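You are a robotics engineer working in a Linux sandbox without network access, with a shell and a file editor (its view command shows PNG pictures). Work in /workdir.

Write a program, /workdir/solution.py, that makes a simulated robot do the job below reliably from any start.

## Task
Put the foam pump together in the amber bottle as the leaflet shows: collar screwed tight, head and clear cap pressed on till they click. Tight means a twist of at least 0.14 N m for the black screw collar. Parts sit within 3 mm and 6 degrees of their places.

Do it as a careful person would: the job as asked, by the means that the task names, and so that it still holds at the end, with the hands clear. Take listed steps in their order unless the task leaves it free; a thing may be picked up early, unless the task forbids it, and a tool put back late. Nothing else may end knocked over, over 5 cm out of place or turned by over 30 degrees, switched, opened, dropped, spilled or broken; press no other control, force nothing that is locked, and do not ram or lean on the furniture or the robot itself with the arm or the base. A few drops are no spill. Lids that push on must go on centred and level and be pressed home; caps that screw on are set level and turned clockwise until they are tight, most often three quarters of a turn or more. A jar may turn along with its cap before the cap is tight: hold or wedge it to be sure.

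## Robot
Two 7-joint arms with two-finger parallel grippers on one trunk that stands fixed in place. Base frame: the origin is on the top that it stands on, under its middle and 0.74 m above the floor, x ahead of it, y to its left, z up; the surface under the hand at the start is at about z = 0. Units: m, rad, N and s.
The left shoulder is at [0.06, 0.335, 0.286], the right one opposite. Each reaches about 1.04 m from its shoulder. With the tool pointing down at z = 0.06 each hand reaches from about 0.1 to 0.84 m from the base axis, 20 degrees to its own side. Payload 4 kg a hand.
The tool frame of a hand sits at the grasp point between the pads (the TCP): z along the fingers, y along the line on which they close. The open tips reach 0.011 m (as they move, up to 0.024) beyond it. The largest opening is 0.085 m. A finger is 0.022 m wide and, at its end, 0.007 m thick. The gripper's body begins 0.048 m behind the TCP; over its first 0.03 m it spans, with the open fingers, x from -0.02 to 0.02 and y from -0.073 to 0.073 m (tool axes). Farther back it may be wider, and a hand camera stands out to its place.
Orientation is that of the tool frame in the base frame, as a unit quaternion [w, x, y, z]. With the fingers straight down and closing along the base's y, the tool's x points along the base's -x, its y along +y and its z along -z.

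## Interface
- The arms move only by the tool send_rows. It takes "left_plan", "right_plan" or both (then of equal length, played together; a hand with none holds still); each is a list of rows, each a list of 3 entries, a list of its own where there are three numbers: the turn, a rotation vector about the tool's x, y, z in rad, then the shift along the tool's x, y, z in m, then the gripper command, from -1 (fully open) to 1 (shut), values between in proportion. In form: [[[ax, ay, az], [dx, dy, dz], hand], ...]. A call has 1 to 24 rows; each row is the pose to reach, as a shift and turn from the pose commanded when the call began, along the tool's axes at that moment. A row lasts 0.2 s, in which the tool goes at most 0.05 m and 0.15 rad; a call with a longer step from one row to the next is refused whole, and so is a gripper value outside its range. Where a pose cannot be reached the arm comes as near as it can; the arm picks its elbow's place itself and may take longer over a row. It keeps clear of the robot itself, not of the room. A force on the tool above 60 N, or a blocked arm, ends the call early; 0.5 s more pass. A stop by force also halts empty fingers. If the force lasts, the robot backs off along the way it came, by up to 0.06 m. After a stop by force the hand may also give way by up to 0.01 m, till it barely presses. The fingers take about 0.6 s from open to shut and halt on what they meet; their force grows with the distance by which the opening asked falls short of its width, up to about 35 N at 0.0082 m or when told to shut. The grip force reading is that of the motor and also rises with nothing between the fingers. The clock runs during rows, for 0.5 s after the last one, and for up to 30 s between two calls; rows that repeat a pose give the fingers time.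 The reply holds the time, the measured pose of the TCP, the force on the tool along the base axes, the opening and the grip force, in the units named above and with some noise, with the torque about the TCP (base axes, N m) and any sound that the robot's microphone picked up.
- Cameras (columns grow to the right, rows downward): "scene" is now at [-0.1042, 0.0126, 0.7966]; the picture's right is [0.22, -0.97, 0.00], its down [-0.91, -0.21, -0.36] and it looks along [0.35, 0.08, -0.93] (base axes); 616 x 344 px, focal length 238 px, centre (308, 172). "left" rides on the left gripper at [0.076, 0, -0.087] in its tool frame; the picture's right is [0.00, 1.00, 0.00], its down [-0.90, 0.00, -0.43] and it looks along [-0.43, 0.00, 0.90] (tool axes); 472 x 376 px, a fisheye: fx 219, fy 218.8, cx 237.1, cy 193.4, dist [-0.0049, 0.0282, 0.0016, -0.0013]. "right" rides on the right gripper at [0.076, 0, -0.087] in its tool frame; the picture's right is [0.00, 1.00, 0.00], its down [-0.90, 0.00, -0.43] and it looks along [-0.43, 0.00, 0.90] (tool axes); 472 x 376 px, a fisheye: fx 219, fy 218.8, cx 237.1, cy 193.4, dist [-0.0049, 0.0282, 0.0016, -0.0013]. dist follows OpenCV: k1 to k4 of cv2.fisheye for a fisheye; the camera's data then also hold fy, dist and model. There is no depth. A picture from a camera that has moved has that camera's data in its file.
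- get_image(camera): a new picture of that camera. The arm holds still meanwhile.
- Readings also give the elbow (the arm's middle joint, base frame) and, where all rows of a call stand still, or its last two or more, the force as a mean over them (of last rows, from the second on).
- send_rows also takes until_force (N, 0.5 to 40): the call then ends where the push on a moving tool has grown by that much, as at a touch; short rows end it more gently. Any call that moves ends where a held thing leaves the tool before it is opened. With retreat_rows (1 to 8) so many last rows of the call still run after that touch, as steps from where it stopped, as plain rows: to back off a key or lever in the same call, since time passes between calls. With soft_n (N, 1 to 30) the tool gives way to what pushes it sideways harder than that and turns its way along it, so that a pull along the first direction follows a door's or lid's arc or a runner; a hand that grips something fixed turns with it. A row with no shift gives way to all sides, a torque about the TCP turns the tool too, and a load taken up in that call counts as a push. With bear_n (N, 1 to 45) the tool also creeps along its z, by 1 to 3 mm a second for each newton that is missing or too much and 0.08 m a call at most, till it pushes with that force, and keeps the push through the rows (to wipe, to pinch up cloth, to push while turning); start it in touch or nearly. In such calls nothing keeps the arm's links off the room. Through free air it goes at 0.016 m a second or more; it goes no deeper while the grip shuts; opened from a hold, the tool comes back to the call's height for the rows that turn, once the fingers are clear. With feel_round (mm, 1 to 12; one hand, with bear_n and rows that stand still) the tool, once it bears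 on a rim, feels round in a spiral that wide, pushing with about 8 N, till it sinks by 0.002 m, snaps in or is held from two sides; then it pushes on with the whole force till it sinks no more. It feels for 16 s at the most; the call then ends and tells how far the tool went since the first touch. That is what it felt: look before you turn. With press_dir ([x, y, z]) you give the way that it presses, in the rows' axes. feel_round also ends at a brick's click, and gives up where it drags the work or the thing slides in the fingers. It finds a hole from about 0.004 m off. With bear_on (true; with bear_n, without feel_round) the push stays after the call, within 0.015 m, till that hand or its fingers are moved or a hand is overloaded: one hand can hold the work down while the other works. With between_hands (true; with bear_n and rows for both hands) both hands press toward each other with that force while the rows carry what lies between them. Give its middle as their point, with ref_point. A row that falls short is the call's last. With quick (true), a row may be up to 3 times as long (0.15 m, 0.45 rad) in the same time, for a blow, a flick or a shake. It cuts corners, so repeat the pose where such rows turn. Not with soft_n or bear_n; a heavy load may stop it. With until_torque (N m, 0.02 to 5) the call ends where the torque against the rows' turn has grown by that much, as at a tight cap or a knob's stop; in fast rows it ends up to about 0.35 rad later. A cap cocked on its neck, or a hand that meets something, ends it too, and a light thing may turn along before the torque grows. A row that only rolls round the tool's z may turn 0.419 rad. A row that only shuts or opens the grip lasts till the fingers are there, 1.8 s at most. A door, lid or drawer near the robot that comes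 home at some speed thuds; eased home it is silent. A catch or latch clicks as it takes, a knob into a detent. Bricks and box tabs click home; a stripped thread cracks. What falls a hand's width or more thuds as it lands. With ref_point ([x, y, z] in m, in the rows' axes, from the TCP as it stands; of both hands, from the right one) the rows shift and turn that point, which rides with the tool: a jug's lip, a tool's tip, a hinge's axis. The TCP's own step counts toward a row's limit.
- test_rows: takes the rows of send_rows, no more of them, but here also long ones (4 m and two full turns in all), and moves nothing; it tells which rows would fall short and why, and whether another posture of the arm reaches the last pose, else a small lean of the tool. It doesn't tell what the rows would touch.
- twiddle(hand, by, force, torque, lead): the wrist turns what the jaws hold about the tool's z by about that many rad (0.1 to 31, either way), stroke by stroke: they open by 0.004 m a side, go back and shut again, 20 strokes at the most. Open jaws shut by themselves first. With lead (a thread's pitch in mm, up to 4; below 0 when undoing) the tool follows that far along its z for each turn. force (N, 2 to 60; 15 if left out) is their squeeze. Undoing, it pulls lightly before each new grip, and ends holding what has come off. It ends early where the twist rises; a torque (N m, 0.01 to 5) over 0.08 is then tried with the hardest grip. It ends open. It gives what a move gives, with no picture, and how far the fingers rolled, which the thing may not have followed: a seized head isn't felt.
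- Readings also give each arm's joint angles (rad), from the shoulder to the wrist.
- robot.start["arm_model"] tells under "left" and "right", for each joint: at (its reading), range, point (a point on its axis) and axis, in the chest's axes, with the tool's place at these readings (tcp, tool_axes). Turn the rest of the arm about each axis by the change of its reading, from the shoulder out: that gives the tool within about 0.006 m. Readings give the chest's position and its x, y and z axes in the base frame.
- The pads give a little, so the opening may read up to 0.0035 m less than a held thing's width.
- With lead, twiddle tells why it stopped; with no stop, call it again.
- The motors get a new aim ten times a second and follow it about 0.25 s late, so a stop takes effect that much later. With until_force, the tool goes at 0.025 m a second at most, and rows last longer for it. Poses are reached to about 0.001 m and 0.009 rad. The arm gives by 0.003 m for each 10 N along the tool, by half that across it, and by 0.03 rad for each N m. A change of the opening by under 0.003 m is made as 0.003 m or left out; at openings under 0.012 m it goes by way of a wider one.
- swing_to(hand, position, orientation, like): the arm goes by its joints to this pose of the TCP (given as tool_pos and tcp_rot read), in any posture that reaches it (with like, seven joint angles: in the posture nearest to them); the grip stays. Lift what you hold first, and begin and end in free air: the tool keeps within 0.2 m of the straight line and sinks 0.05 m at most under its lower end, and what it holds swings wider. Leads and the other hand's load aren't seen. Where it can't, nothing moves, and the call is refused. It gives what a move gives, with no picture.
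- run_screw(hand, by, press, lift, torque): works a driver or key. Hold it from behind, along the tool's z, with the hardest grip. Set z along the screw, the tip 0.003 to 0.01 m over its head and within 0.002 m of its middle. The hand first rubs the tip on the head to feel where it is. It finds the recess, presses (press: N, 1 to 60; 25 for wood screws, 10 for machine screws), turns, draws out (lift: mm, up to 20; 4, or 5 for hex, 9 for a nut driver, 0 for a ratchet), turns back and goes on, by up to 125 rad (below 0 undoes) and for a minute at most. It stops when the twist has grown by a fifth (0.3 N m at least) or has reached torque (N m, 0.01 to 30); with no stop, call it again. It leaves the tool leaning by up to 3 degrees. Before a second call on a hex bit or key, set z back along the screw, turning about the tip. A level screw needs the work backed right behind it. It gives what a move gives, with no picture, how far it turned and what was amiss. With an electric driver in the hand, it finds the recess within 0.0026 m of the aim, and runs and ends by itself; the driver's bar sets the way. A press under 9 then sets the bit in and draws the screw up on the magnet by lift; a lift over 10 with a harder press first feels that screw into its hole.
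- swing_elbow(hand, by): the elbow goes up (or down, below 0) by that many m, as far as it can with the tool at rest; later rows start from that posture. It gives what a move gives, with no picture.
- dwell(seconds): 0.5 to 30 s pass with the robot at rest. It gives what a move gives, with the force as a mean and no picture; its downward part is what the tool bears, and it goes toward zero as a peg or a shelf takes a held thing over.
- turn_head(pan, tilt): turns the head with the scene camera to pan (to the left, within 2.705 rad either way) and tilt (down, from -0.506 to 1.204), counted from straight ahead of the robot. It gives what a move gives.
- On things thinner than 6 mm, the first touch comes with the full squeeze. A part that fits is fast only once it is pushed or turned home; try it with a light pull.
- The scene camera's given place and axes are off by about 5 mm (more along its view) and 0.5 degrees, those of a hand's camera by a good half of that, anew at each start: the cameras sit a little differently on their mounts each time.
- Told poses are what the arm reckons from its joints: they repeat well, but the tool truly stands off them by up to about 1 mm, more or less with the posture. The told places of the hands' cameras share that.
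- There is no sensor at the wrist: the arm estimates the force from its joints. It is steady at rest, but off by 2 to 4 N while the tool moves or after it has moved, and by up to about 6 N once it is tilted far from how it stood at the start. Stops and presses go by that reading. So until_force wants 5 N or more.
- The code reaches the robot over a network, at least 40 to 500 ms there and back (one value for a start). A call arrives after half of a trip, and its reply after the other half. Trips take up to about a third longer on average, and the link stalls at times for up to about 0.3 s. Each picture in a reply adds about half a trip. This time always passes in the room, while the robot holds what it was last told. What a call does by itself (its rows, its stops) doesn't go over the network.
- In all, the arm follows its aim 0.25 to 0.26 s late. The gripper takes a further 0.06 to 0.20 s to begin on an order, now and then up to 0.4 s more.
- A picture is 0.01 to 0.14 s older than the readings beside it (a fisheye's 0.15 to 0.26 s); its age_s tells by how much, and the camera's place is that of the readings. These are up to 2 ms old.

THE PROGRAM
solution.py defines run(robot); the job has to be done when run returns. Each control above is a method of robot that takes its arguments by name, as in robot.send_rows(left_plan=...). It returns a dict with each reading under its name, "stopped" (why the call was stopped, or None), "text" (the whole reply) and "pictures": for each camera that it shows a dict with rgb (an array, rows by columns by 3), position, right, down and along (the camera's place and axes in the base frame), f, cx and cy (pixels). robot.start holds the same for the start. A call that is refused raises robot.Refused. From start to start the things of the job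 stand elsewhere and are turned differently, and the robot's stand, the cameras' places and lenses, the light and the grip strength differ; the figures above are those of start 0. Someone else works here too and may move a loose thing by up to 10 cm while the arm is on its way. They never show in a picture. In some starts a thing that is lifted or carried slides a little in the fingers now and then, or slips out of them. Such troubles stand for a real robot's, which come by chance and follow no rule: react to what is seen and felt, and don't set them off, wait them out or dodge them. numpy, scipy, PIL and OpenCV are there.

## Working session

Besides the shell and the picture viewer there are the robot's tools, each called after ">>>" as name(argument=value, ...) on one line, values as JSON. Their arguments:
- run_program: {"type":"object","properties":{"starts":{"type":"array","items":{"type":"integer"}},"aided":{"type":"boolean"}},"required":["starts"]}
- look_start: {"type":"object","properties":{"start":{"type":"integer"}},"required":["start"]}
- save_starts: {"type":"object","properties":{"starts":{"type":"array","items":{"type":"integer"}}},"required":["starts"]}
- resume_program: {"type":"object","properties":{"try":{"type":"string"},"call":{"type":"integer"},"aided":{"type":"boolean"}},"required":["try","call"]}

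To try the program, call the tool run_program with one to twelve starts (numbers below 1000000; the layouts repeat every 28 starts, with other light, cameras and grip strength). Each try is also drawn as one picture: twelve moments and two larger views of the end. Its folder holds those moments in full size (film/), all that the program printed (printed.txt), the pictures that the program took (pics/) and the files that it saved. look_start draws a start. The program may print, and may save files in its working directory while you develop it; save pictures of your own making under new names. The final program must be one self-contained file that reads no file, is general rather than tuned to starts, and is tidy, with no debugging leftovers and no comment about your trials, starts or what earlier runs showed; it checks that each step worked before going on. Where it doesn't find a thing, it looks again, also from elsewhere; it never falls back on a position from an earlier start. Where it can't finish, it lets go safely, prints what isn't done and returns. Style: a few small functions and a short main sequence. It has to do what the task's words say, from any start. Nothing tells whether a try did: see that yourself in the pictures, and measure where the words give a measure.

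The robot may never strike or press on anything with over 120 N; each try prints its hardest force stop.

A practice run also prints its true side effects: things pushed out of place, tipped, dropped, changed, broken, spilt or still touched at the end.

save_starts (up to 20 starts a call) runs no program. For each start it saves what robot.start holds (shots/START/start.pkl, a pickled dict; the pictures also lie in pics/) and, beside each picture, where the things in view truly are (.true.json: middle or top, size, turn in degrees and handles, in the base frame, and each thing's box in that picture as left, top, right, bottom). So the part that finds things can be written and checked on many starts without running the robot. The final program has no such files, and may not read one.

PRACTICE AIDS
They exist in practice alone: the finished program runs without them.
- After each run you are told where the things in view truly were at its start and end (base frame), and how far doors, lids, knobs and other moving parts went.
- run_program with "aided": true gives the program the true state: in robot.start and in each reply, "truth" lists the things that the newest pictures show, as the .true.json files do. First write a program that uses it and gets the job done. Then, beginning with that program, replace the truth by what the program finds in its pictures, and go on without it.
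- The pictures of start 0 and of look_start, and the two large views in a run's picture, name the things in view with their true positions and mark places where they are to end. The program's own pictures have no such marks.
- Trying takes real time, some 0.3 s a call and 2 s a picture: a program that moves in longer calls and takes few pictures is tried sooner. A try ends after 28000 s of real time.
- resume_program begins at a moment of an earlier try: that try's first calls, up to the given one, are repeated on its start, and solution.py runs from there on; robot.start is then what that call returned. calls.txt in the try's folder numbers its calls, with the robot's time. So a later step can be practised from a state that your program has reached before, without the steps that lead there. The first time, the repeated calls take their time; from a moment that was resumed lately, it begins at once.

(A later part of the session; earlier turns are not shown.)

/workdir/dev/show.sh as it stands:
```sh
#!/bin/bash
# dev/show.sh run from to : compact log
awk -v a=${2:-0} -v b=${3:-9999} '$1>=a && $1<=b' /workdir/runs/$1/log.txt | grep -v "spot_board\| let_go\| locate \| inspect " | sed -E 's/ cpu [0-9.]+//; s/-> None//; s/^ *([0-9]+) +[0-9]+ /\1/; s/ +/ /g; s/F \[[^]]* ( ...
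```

```bash
cd /workdir && dev/show.sh 049_start24 22 345 200| grep -v " grip .* gf 0\.[01]\|recover\|spot bottle"; echo; dev/show.sh 049_start19 26 140 | grep -v " grip .* gf 0\.[01]\|recover"
```

```text
25 spot seal -> True q0.52/570 [-0.1 0.2 -0.5] tilt 0/0
25 pick seal right g2.9 tilt -0 vert 0 h 17 op 5
29 confirm seal q0.54/218 [0.1 0.3 -0.5] tilt 0/0
31 move right touch 6.0 False at [115.8 29.5 50.1] short [-0.2 0.1 2.4] Fz 2.1 w [20.0]
33 grip right [7.0] -> [8.8] gf 10.0 Fz 0.6
34 put right 
37 check_hold right q0.31/320 [0.6 -1.8 -2.0] tilt 2/0
37 confirm bottle q0.34/414 [0.3 -0.1 -0.5] tilt 0/0
40 move right touch 6.0 False at [212.3 174.6 142.1] short [-0.1 0.7 5.3] Fz 3.6 w [8.8]
43 move right touch 6.0 False at [213.4 174.1 141.3] short [-0.3 0.2 4.5] Fz 4.1 w [8.8]
46 move right touch 6.0 False at [212.7 174.8 141.9] short [-0.3 -0.2 5.1] Fz 1.4 w [8.8]
49 move right touch 6.0 False at [211.8 175.2 142.1] short [0.1 0.2 5.3] Fz 4.2 w [8.8]
52 move right touch 6.0 False at [211.1 173.9 141.4] short [0.0 0.0 4.6] Fz 2.1 w [8.8]
55 move right touch 6.0 False at [212.0 173.0 139.6] short [0.3 0.2 2.8] Fz 3.8 w [8.8]
56 TRUTH moved bottle [0.199, 0.166, 0.057] -> [0.196, 0.165, 0.058] tilt 3
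56 TRUTH moved seal [0.198, 0.167, 0.115] -> [0.193, 0.164, 0.116] tilt 5
57 TRUTH moved bottle [0.196, 0.165, 0.058] -> [0.199, 0.166, 0.057] tilt 0
57 TRUTH moved seal [0.193, 0.164, 0.116] -> [0.193, 0.162, 0.161] tilt 5
58 TRUTH moved seal [0.193, 0.162, 0.161] -> [0.157, 0.115, 0.15] tilt 25
60 TRUTH moved seal [0.157, 0.115, 0.149] -> [0.24, 0.097, 0.128] tilt 38
61 confirm bottle q0.16/1490 [0.4 -0.2 -0.5] tilt 0/0
61 spot_fitted seal -> q0.12/641 [-39.9 68.8 -18.6] tilt 5/38 true [0.24, 0.097, 0.128]
61add barrel 
62 TRUTH moved seal [0.24, 0.097, 0.128] -> [0.274, -0.209, 0.084] tilt 37
64 TRUTH moved seal [0.274, -0.209, 0.084] -> [0.249, -0.171, 0.108] tilt 35
65 spot barrel -> True q0.26/1151 [0.7 0.9 0.0] tilt 0/0
65 pick barrel left g1.0 tilt -0 vert 0 h110 op 9
67 TRUTH moved seal [0.249, -0.171, 0.107] -> [0.252, -0.483, 0.161] tilt 49
68 TRUTH moved seal [0.252, -0.483, 0.161] -> [-0.035, -0.57, 0.228] tilt 63
72 confirm barrel q0.35/465 [0.0 -0.3 0.0] tilt 0/0
74 move left touch 6.0 True at [192.2 -195.3 135.4] short [0.2 -0.0 -0.2] Fz 1.7 w [57.2]
75 grip left [36.0] -> [38.8] gf 16.0 Fz 0.6
76 put left 
78 check_hold left q0.24/661 [0.8 0.3 -1.0] tilt 1/0
78 confirm bottle q0.26/482 [-0.4 0.9 -0.5] tilt 0/0
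81 move left touch 6.0 True at [198.4 166.5 137.0] short [0.0 -0.0 -0.6] Fz 0.3 w [38.8]
82 TRUTH moved barrel [0.198, 0.167, 0.074] -> [0.198, 0.167, 0.066] tilt 0
87 confirm bottle q0.12/1895 [0.7 -0.2 -0.5] tilt 0/0
87 spot_fitted barrel -> q0.31/525 [-1.9 -0.0 -1.9] tilt 2/0 true [0.198, 0.167, 0.066]
87add spring 
91 spot spring -> True q0.36/124 [-0.2 0.8 0.0] tilt 0/0
91 pick spring left g1.0 tilt -0 vert 0 h 52 op 9
94 confirm spring q0.35/74 [-0.9 1.9 0.0] tilt 0/0
96 move left touch 6.0 True at [111.0 -52.4 75.6] short [-0.1 0.7 0.1] Fz 2.1 w [28.0]
97 grip left [7.0] -> [9.2] gf 28.1 Fz 2.2
98 put left 
101 confirm bottle q0.29/761 [-0.8 0.4 -0.5] tilt 0/0
104 move left touch 6.0 True at [198.0 166.2 151.6] short [-0.2 -0.2 0.1] Fz 1.5 w [9.2]
105 TRUTH moved spring [0.201, 0.167, 0.111] -> [0.2, 0.166, 0.089] tilt 1
105 grip left [28.0] -> [28.4] gf 0.2 Fz 1.7
111 confirm bottle q0.28/1805 [1.5 0.4 -0.5] tilt 0/0
111 spot_fitted spring -> q0.16/5 [5.5 -5.1 9.0] tilt 20/0 true [0.2, 0.167, 0.089]
111add piston 
115 spot piston -> True q0.41/476 [0.6 -0.4 0.0] tilt 0/0
115 pick piston right g0.1 tilt -0 vert 0 h 38 op 9
116 TRUTH moved seal [-0.035, -0.569, 0.228] -> [-0.038, -0.573, 0.231] tilt 63
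119 TRUTH moved seal [-0.038, -0.573, 0.231] -> [0.323, -0.455, 0.122] tilt 35
120 TRUTH moved seal [0.323, -0.455, 0.122] -> [0.195, -0.009, 0.088] tilt 3
121 confirm piston q0.47/266 [-0.3 1.1 0.0] tilt 0/0
123 TRUTH moved seal [0.194, -0.008, 0.088] -> [0.195, -0.007, 0.038] tilt 3
123 move right touch 6.0 True at [171.8 6.3 61.5] short [0.1 0.2 0.0] Fz 1.9 w [31.2]
124 grip right [10.5] -> [22.0] gf 42.7 Fz 2.7
125 TRUTH moved seal [0.191, -0.005, 0.037] -> [0.195, -0.008, 0.037] tilt 2
126 TRUTH moved seal [0.195, -0.008, 0.037] -> [0.195, -0.008, 0.087] tilt 2
126 TROUBLE the fingers did not get hold of it
127 TRUTH moved seal [0.195, -0.008, 0.087] -> [0.099, 0.167, 0.197] tilt 25
128 TRUTH moved seal [0.099, 0.167, 0.197] -> [0.271, 0.142, 0.158] tilt 25
130 TRUTH moved seal [0.271, 0.142, 0.158] -> [0.166, 0.141, 0.156] tilt 21
131 TRUTH moved seal [0.166, 0.141, 0.156] -> [0.1, 0.101, 0.146] tilt 11
132 TRUTH moved seal [0.1, 0.101, 0.146] -> [0.114, 0.172, 0.143] tilt 28
134 TRUTH moved seal [0.114, 0.172, 0.143] -> [0.125, 0.068, 0.097] tilt 21
136 TRUTH moved seal [0.125, 0.069, 0.097] -> [0.172, 0.047, 0.124] tilt 16
137 spot piston -> True q0.34/480 [-1.0 -0.1 0.0] tilt 0/0
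137 pick piston right g0.1 tilt -0 vert 0 h 38 op 9
139 TRUTH moved seal [0.172, 0.047, 0.124] -> [0.149, 0.028, 0.087] tilt 1
140 confirm piston q0.39/263 [-0.9 -0.6 0.0] tilt 0/0
142 TRUTH moved seal [0.149, 0.028, 0.087] -> [0.15, 0.027, 0.036] tilt 1
142 move right touch 6.0 True at [167.0 7.3 61.0] short [-0.1 -0.1 -0.5] Fz 3.9 w [32.0]
143 grip right [10.5] -> [22.0] gf 42.7 Fz 4.7
144 TRUTH moved seal [0.153, 0.023, 0.037] -> [0.15, 0.027, 0.037] tilt 1
145 TRUTH moved seal [0.15, 0.027, 0.037] -> [0.149, 0.027, 0.087] tilt 2
145 TROUBLE the fingers did not get hold of it
146 TRUTH moved seal [0.149, 0.027, 0.087] -> [0.164, 0.127, 0.177] tilt 11
148 TRUTH moved seal [0.164, 0.127, 0.177] -> [0.135, 0.128, 0.158] tilt 23
150 TRUTH moved seal [0.135, 0.128, 0.158] -> [0.186, -0.017, 0.127] tilt 15
152 TRUTH moved seal [0.186, -0.017, 0.127] -> [0.207, 0.064, 0.105] tilt 12
153 spot piston -> True q0.41/453 [-0.4 0.8 0.0] tilt 0/0
153 pick piston right g0.1 tilt -0 vert 0 h 38 op 9
155 TRUTH moved seal [0.207, 0.064, 0.105] -> [0.174, 0.031, 0.087] tilt 2
156 confirm piston q0.41/261 [-1.2 -0.1 0.0] tilt 0/0
158 TRUTH moved seal [0.173, 0.03, 0.087] -> [0.173, 0.03, 0.037] tilt 2
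158 move right touch 6.0 True at [169.4 4.0 61.2] short [-0.4 0.1 -0.3] Fz 2.5 w [32.0]
159 grip right [10.5] -> [22.4] gf 42.9 Fz 3.5
160 TRUTH moved seal [0.173, 0.025, 0.036] -> [0.173, 0.03, 0.037] tilt 1
161 TRUTH moved seal [0.173, 0.03, 0.037] -> [0.174, 0.03, 0.087] tilt 1
161 TROUBLE the fingers did not get hold of it
162 TRUTH moved seal [0.174, 0.03, 0.087] -> [0.132, 0.143, 0.162] tilt 19
164 TRUTH moved seal [0.132, 0.143, 0.162] -> [0.15, 0.169, 0.178] tilt 16
166 TRUTH moved seal [0.15, 0.169, 0.178] -> [0.14, 0.063, 0.107] tilt 17
168 TRUTH moved seal [0.14, 0.063, 0.107] -> [0.181, -0.002, 0.131] tilt 25
169 spot piston -> True q0.31/488 [0.4 -0.3 0.0] tilt 0/0
169 pick piston right g0.1 tilt -0 vert 0 h 38 op 9
171 TRUTH moved seal [0.181, -0.002, 0.131] -> [0.144, 0.002, 0.087] tilt 1
172 confirm piston q0.37/265 [0.6 -0.8 0.0] tilt 0/0
174 TRUTH moved seal [0.144, 0.003, 0.087] -> [0.144, 0.002, 0.036] tilt 1
174 move right touch 6.0 True at [170.4 -1.6 61.0] short [-0.2 0.2 -0.5] Fz 4.4 w [32.0]
175 grip right [10.5] -> [22.0] gf 42.6 Fz 5.9
176 TRUTH moved seal [0.149, 0.001, 0.036] -> [0.144, 0.002, 0.037] tilt 1
177 TRUTH moved seal [0.144, 0.002, 0.037] -> [0.144, 0.001, 0.087] tilt 1
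177 TROUBLE the fingers did not get hold of it
178 TRUTH moved seal [0.144, 0.001, 0.087] -> [0.187, 0.099, 0.166] tilt 11
180 TRUTH moved seal [0.187, 0.099, 0.166] -> [0.289, -0.144, 0.123] tilt 12
181 TRUTH moved seal [0.289, -0.144, 0.123] -> [0.244, -0.487, 0.162] tilt 36
182 TRUTH moved seal [0.244, -0.487, 0.162] -> [-0.039, -0.573, 0.231] tilt 61
190 spot piston -> True q0.40/473 [0.8 -0.4 0.0] tilt 0/0
190 pick piston right g0.1 tilt -0 vert 0 h 38 op 9
196 TRUTH moved seal [-0.039, -0.573, 0.231] -> [0.327, -0.457, 0.118] tilt 32
197 TRUTH moved seal [0.327, -0.457, 0.118] -> [0.202, 0.001, 0.087] tilt 2
198 confirm piston q0.43/262 [-0.4 0.9 0.0] tilt 0/0
200 TRUTH moved seal [0.201, 0.001, 0.086] -> [0.201, 0.001, 0.037] tilt 1
200 move right touch 6.0 True at [174.3 -1.1 61.4] short [-0.3 -0.0 -0.1] Fz 3.4 w [32.0]
201 grip right [10.5] -> [22.4] gf 43.0 Fz 4.7
202 TRUTH moved seal [0.196, 0.001, 0.036] -> [0.201, 0.001, 0.037] tilt 1
203 TRUTH moved seal [0.201, 0.001, 0.037] -> [0.201, 0.001, 0.087] tilt 1
203 TROUBLE the fingers did not get hold of it
204 TRUTH moved seal [0.201, 0.001, 0.087] -> [0.231, 0.099, 0.16] tilt 19
206 TRUTH moved seal [0.231, 0.099, 0.16] -> [0.249, 0.096, 0.144] tilt 33
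208 TRUTH moved seal [0.249, 0.096, 0.144] -> [0.227, -0.042, 0.106] tilt 29
210 TRUTH moved seal [0.227, -0.042, 0.106] -> [0.149, 0.037, 0.121] tilt 5
211 spot piston -> True q0.34/467 [-0.7 -0.4 0.0] tilt 0/0
211 pick piston right g0.1 tilt -0 vert 0 h 38 op 9
213 TRUTH moved seal [0.149, 0.037, 0.12] -> [0.312, 0.047, 0.185] tilt 13
214 TRUTH moved seal [0.312, 0.047, 0.185] -> [0.195, 0.001, 0.087] tilt 1
215 confirm piston q0.45/262 [-1.3 0.9 0.0] tilt 0/0
217 TRUTH moved seal [0.195, 0.003, 0.087] -> [0.195, 0.003, 0.048] tilt 5
217 move right touch 6.0 False at [168.7 -1.7 73.5] short [-0.0 0.4 12.0] Fz 2.8 w [32.0]
219 TRUTH moved seal [0.195, 0.003, 0.048] -> [0.195, 0.002, 0.087] tilt 5
219 TROUBLE the fingers did not get hold of it
220 TRUTH moved seal [0.195, 0.002, 0.087] -> [0.159, 0.113, 0.166] tilt 15
222 TRUTH moved seal [0.159, 0.113, 0.166] -> [0.212, 0.137, 0.185] tilt 18
224 TRUTH moved seal [0.212, 0.137, 0.185] -> [0.129, 0.031, 0.116] tilt 28
226 TRUTH moved seal [0.129, 0.031, 0.116] -> [0.216, 0.064, 0.091] tilt 37
227 spot piston -> True q0.42/510 [0.0 0.3 0.0] tilt 0/0
227 pick piston right g0.1 tilt -0 vert 0 h 38 op 9
229 TRUTH moved seal [0.215, 0.064, 0.091] -> [0.182, -0.026, 0.086] tilt 5
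230 confirm piston q0.46/261 [-0.1 1.2 0.0] tilt 0/0
232 TRUTH moved seal [0.182, -0.025, 0.086] -> [0.184, -0.027, 0.027] tilt 71
232 move right touch 6.0 True at [169.0 -1.6 61.2] short [0.1 0.2 -0.3] Fz 2.2 w [32.0]
233 grip right [10.5] -> [13.6] gf 19.3 Fz 2.5
234 put right 
237 check_hold right q0.20/262 [1.3 0.4 -0.6] tilt 1/0
237 confirm bottle q0.28/751 [0.2 0.9 -0.5] tilt 0/0
240 move right touch 6.0 True at [198.8 166.8 158.2] short [0.1 0.1 -0.3] Fz 3.2 w [13.6]
248 confirm bottle q0.12/1757 [-0.8 -0.3 -0.5] tilt 0/0
248 spot_fitted piston -> q0.48/256 [-1.3 0.6 -1.4] tilt 2/0 true [0.199, 0.166, 0.131]
248add collar 
256 spot collar -> True q0.29/1149 [0.3 -0.7 -0.5] tilt 0/0
256 pick collar right g0.1 tilt -0 vert 0 h 22 op 9
257 grip right [65.0] -> [65.2] gf 0.2 Fz 2.9
260 swing astray left [ 0.354 -0.051 -1.503 2.26 1.319 1.824 1.248] [ 1.625 0. -1.941 2.16 0.341 1.281 2.208] got [ 1.351 0.003 -2.213 2.162 0.347 1.285 2.208]
266 confirm collar q0.26/683 [0.7 -0.3 -0.5] tilt 0/0
268 move right touch 6.0 True at [193.0 -56.4 42.2] short [0.3 -0.1 -0.2] Fz 1.9 w [65.2]
269 grip right [44.0] -> [47.6] gf 21.7 Fz 2.2
270 put right 
273 check_hold right q0.21/874 [0.5 -0.9 -0.5] tilt 1/0
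273 confirm bottle q0.23/633 [-0.1 -0.1 -0.5] tilt 0/0
276 move right touch 6.0 True at [198.8 166.2 140.8] short [0.1 0.2 1.9] Fz 6.3 w [47.6]
283 confirm bottle q0.19/1860 [0.6 0.6 -0.5] tilt 0/0
283 spot_fitted collar -> q0.21/1234 [0.3 0.4 -1.0] tilt 0/0 true [0.199, 0.166, 0.126]
283 screw_tight 
291 confirm bottle q0.18/1484 [-1.6 0.2 -0.5] tilt 0/0
293 move left touch 6.0 True at [191.6 165.5 37.8] short [-0.1 0.3 -0.1] Fz 0.3 w [85.2]
294 grip left [47.0] -> [55.2] gf 42.4 Fz 0.6
294 twist_collar 
300 confirm bottle q0.17/981 [-0.3 0.3 -0.5] tilt 0/0
302 move right touch 6.0 True at [198.8 167.0 138.0] short [0.1 0.7 0.1] Fz 5.3 w [70.0]
303 TRUTH moved collar [0.199, 0.166, 0.126] -> [0.199, 0.166, 0.12] tilt 0
303 STOP twiddle the twist at the wrist rose to the torque asked for
303 twiddle {'stopped': 'the twist at the wrist rose to the torque asked for', 't': 846.9, 'fingers rolled': 12.479, 'strokes': 7} [0.1987, 0.1663, 0.1325] | ['fingers rolled: 12.479', 'strokes: 7', '
315 confirm bottle q0.17/1790 [-0.0 0.3 -0.5] tilt 0/0
315 spot_fitted collar -> q0.25/1194 [-0.2 0.1 1.3] tilt 0/0 true [0.199, 0.166, 0.12]
315add gauze 
324 spot gauze -> True q0.26/128 [-0.9 0.3 0.0] tilt 0/0
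324 pick gauze left g0.6 tilt -0 vert 0 h 22 op 9
327 confirm gauze q0.32/75 [-0.5 0.5 0.0] tilt 0/0
329 move left touch 6.0 True at [111.4 -124.2 57.6] short [-0.1 0.3 0.1] Fz 1.4 w [27.2]
330 grip left [6.0] -> [9.2] gf 31.8 Fz 1.4
331 put left 
333 check_hold left q0.45/80 [2.8 3.4 -13.6] tilt 37/2
333 confirm bottle q0.27/811 [-0.1 0.5 -0.5] tilt 0/0
336 move left touch 6.0 True at [208.9 183.2 191.7] short [0.4 -0.2 -0.2] Fz -0.3 w [9.2]
337 TRUTH moved gauze [0.201, 0.17, 0.171] -> [0.201, 0.169, 0.162] tilt 30
342 confirm bottle q0.18/1647 [0.4 0.5 -0.5] tilt 0/0
342 spot_fitted gauze -> q0.18/179 [1.9 -1.0 -4.1] tilt 6/30 true [0.201, 0.169, 0.162]

26 confirm seal q0.50/253 [1.0 0.3 0.6] tilt 0/0
28 move right touch 6.0 True at [117.1 29.6 49.8] short [0.1 0.3 1.0] Fz 2.2 w [19.6]
32 TROUBLE the fingers did not get hold of it
36 spot bottle -> True q0.37/838 [1.5 -0.2 -0.5] tilt 0/0
45 spot seal -> True q0.49/524 [0.9 0.6 -0.5] tilt 0/0
45 pick seal right g2.9 tilt -0 vert 0 h 17 op 5
51 confirm seal q0.52/247 [1.4 0.1 -0.5] tilt 0/0
53 move right touch 6.0 False at [117.5 29.1 49.6] short [0.4 -0.1 1.9] Fz 1.2 w [20.4]
55 grip right [7.0] -> [9.2] gf 36.1 Fz 0.1
56 put right 
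59 check_hold right q0.34/296 [1.2 -1.2 -2.9] tilt 4/1
59 confirm bottle q0.37/408 [1.3 0.1 -0.5] tilt 0/0
62 move right touch 6.0 False at [211.0 158.8 140.5] short [-0.1 -0.1 3.8] Fz 0.3 w [9.2]
63 TRUTH moved seal [0.196, 0.153, 0.116] -> [0.197, 0.152, 0.112] tilt 0
68 confirm bottle q0.39/1465 [1.0 -0.2 -0.5] tilt 0/0
68 spot_fitted seal -> q0.57/673 [0.9 -0.2 -1.0] tilt 1/0 true [0.197, 0.152, 0.112]
68add barrel 
72 spot barrel -> True q0.39/1176 [1.4 0.0 -0.0] tilt 0/0
72 pick barrel left g1.0 tilt -0 vert 0 h110 op 9
77 confirm barrel q0.38/488 [-0.9 0.4 -0.0] tilt 0/0
79 move left touch 6.0 True at [191.3 -194.0 135.4] short [0.2 0.6 -0.2] Fz 0.1 w [57.1]
80 grip left [36.0] -> [37.6] gf 16.0 Fz 0.2
81 put left 
83 check_hold left q0.22/655 [2.4 -1.0 0.4] tilt 3/0
83 confirm bottle q0.40/486 [-0.5 -1.7 -0.5] tilt 0/0
86 move left touch 6.0 True at [195.6 151.2 138.6] short [0.0 -0.3 0.9] Fz 3.2 w [37.6]
87 TRUTH moved barrel [0.195, 0.152, 0.075] -> [0.197, 0.152, 0.069] tilt 0
92 confirm bottle q0.19/1897 [-0.6 -0.6 -0.5] tilt 0/0
92 spot_fitted barrel -> q0.30/716 [0.4 1.1 -1.7] tilt 1/0 true [0.197, 0.152, 0.069]
92add spring 
97 spot spring -> True q0.28/158 [0.4 0.6 -0.0] tilt 0/0
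97 pick spring right g1.0 tilt -0 vert 0 h 52 op 9
103 confirm spring q0.32/72 [0.8 0.6 -0.0] tilt 0/0
105 move right touch 6.0 True at [113.6 -54.1 75.4] short [-0.2 0.3 -0.1] Fz 1.5 w [28.3]
106 grip right [7.0] -> [9.2] gf 38.3 Fz -0.7
107 put right 
111 confirm bottle q0.29/738 [1.7 -0.0 -0.5] tilt 0/0
114 move right touch 6.0 True at [198.7 152.2 151.5] short [-0.0 0.2 0.0] Fz -0.1 w [9.2]
115 TRUTH moved spring [0.198, 0.152, 0.111] -> [0.197, 0.152, 0.092] tilt 0
120 confirm bottle q0.30/1858 [0.8 0.4 -0.5] tilt 0/0
120 spot_fitted spring -> q0.08/29 [2.0 1.3 9.2] tilt 14/0 true [0.197, 0.152, 0.092]
120add piston 
124 spot piston -> True q0.40/368 [1.6 0.3 0.6] tilt 96/96
124 pick piston right g2.2 tilt-105 vert 9 h 34 op 9
127 confirm piston q0.35/240 [1.7 0.8 0.6] tilt 96/96
129 move right touch 6.0 True at [222.5 104.9 30.9] short [0.1 -0.4 -0.1] Fz -1.1 w [31.2]
130 grip right [10.5] -> [13.9] gf 17.2 Fz 0.
131 put right 
134 refused swing_to it found no way there; nothing moved
137 check_hold right q0.26/227 [0.6 0.2 0.2] tilt 4/1
137 TROUBLE the amber bottle is no longer where it was
137 confirm bottle -> RAISED q-0.03/551 [0.8 0.4 -0.5] tilt 0/0
```

```bash
cd /workdir && ls src dev runs | head -120 && wc -l src/*
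```

```text
dev:
aid.py
aid0.py
base0.py
build.sh
calib.py
calib0.pkl
calib1.pkl
cam.py
draw.py
ds.py
exp1.py
exp10.py
exp11.py
exp12.py
exp2.py
exp3.py
exp4.py
exp5.py
exp6.py
exp7.py
exp8.py
exp9.py
holdtest.py
hook.py
kin0.py
mock0.py
mont.py
par.sh
plan0.py
plantest.py
rep.py
show.sh
sub.py
t.py
t2.py
t24.pkl
t3.py
tdims.py
tparts.py
truth.py
tscene.py
util0.py
vis.py

runs:
003_start5
004_start0
005_start0
006_start24
007_start24
008_start24
009_start24
010_start24
011_start24
012_start24
013_start24
014_start24
015_start24
016_start24
017_start24
018_start24
019_start24
020_start24
021_start24
022_start24
023_start24
024_start24
025_start24
026_start24
027_start10
027_start19
027_start26
027_start4
028_start24
029_start24
030_start1
030_start13
030_start21
030_start27
031_start24
032_start24
033_start24
034_start19
034_start26
035_start0
035_start26
036_start0
036_start3
037_start24
038_start24
039_start24
040_start0
040_start4
041_start1
041_start11
041_start13
041_start2
041_start3
041_start6
041_start7
041_start8
042_start10
042_start12
042_start14
042_start15
042_start16
042_start17
042_start18
042_start5
042_start9
043_start19
043_start20
043_start21
043_start22
043_start23
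043_start24
043_start25
043_start26
043_start27
  136 src/a_geom.py
  223 src/b_arm.py
   90 src/c_parts.py
  272 src/d_vision.py
   80 src/e_plan.py
  234 src/f_bench.py
  186 src/g_watch.py
  225 src/h_task.py
 1446 total
```

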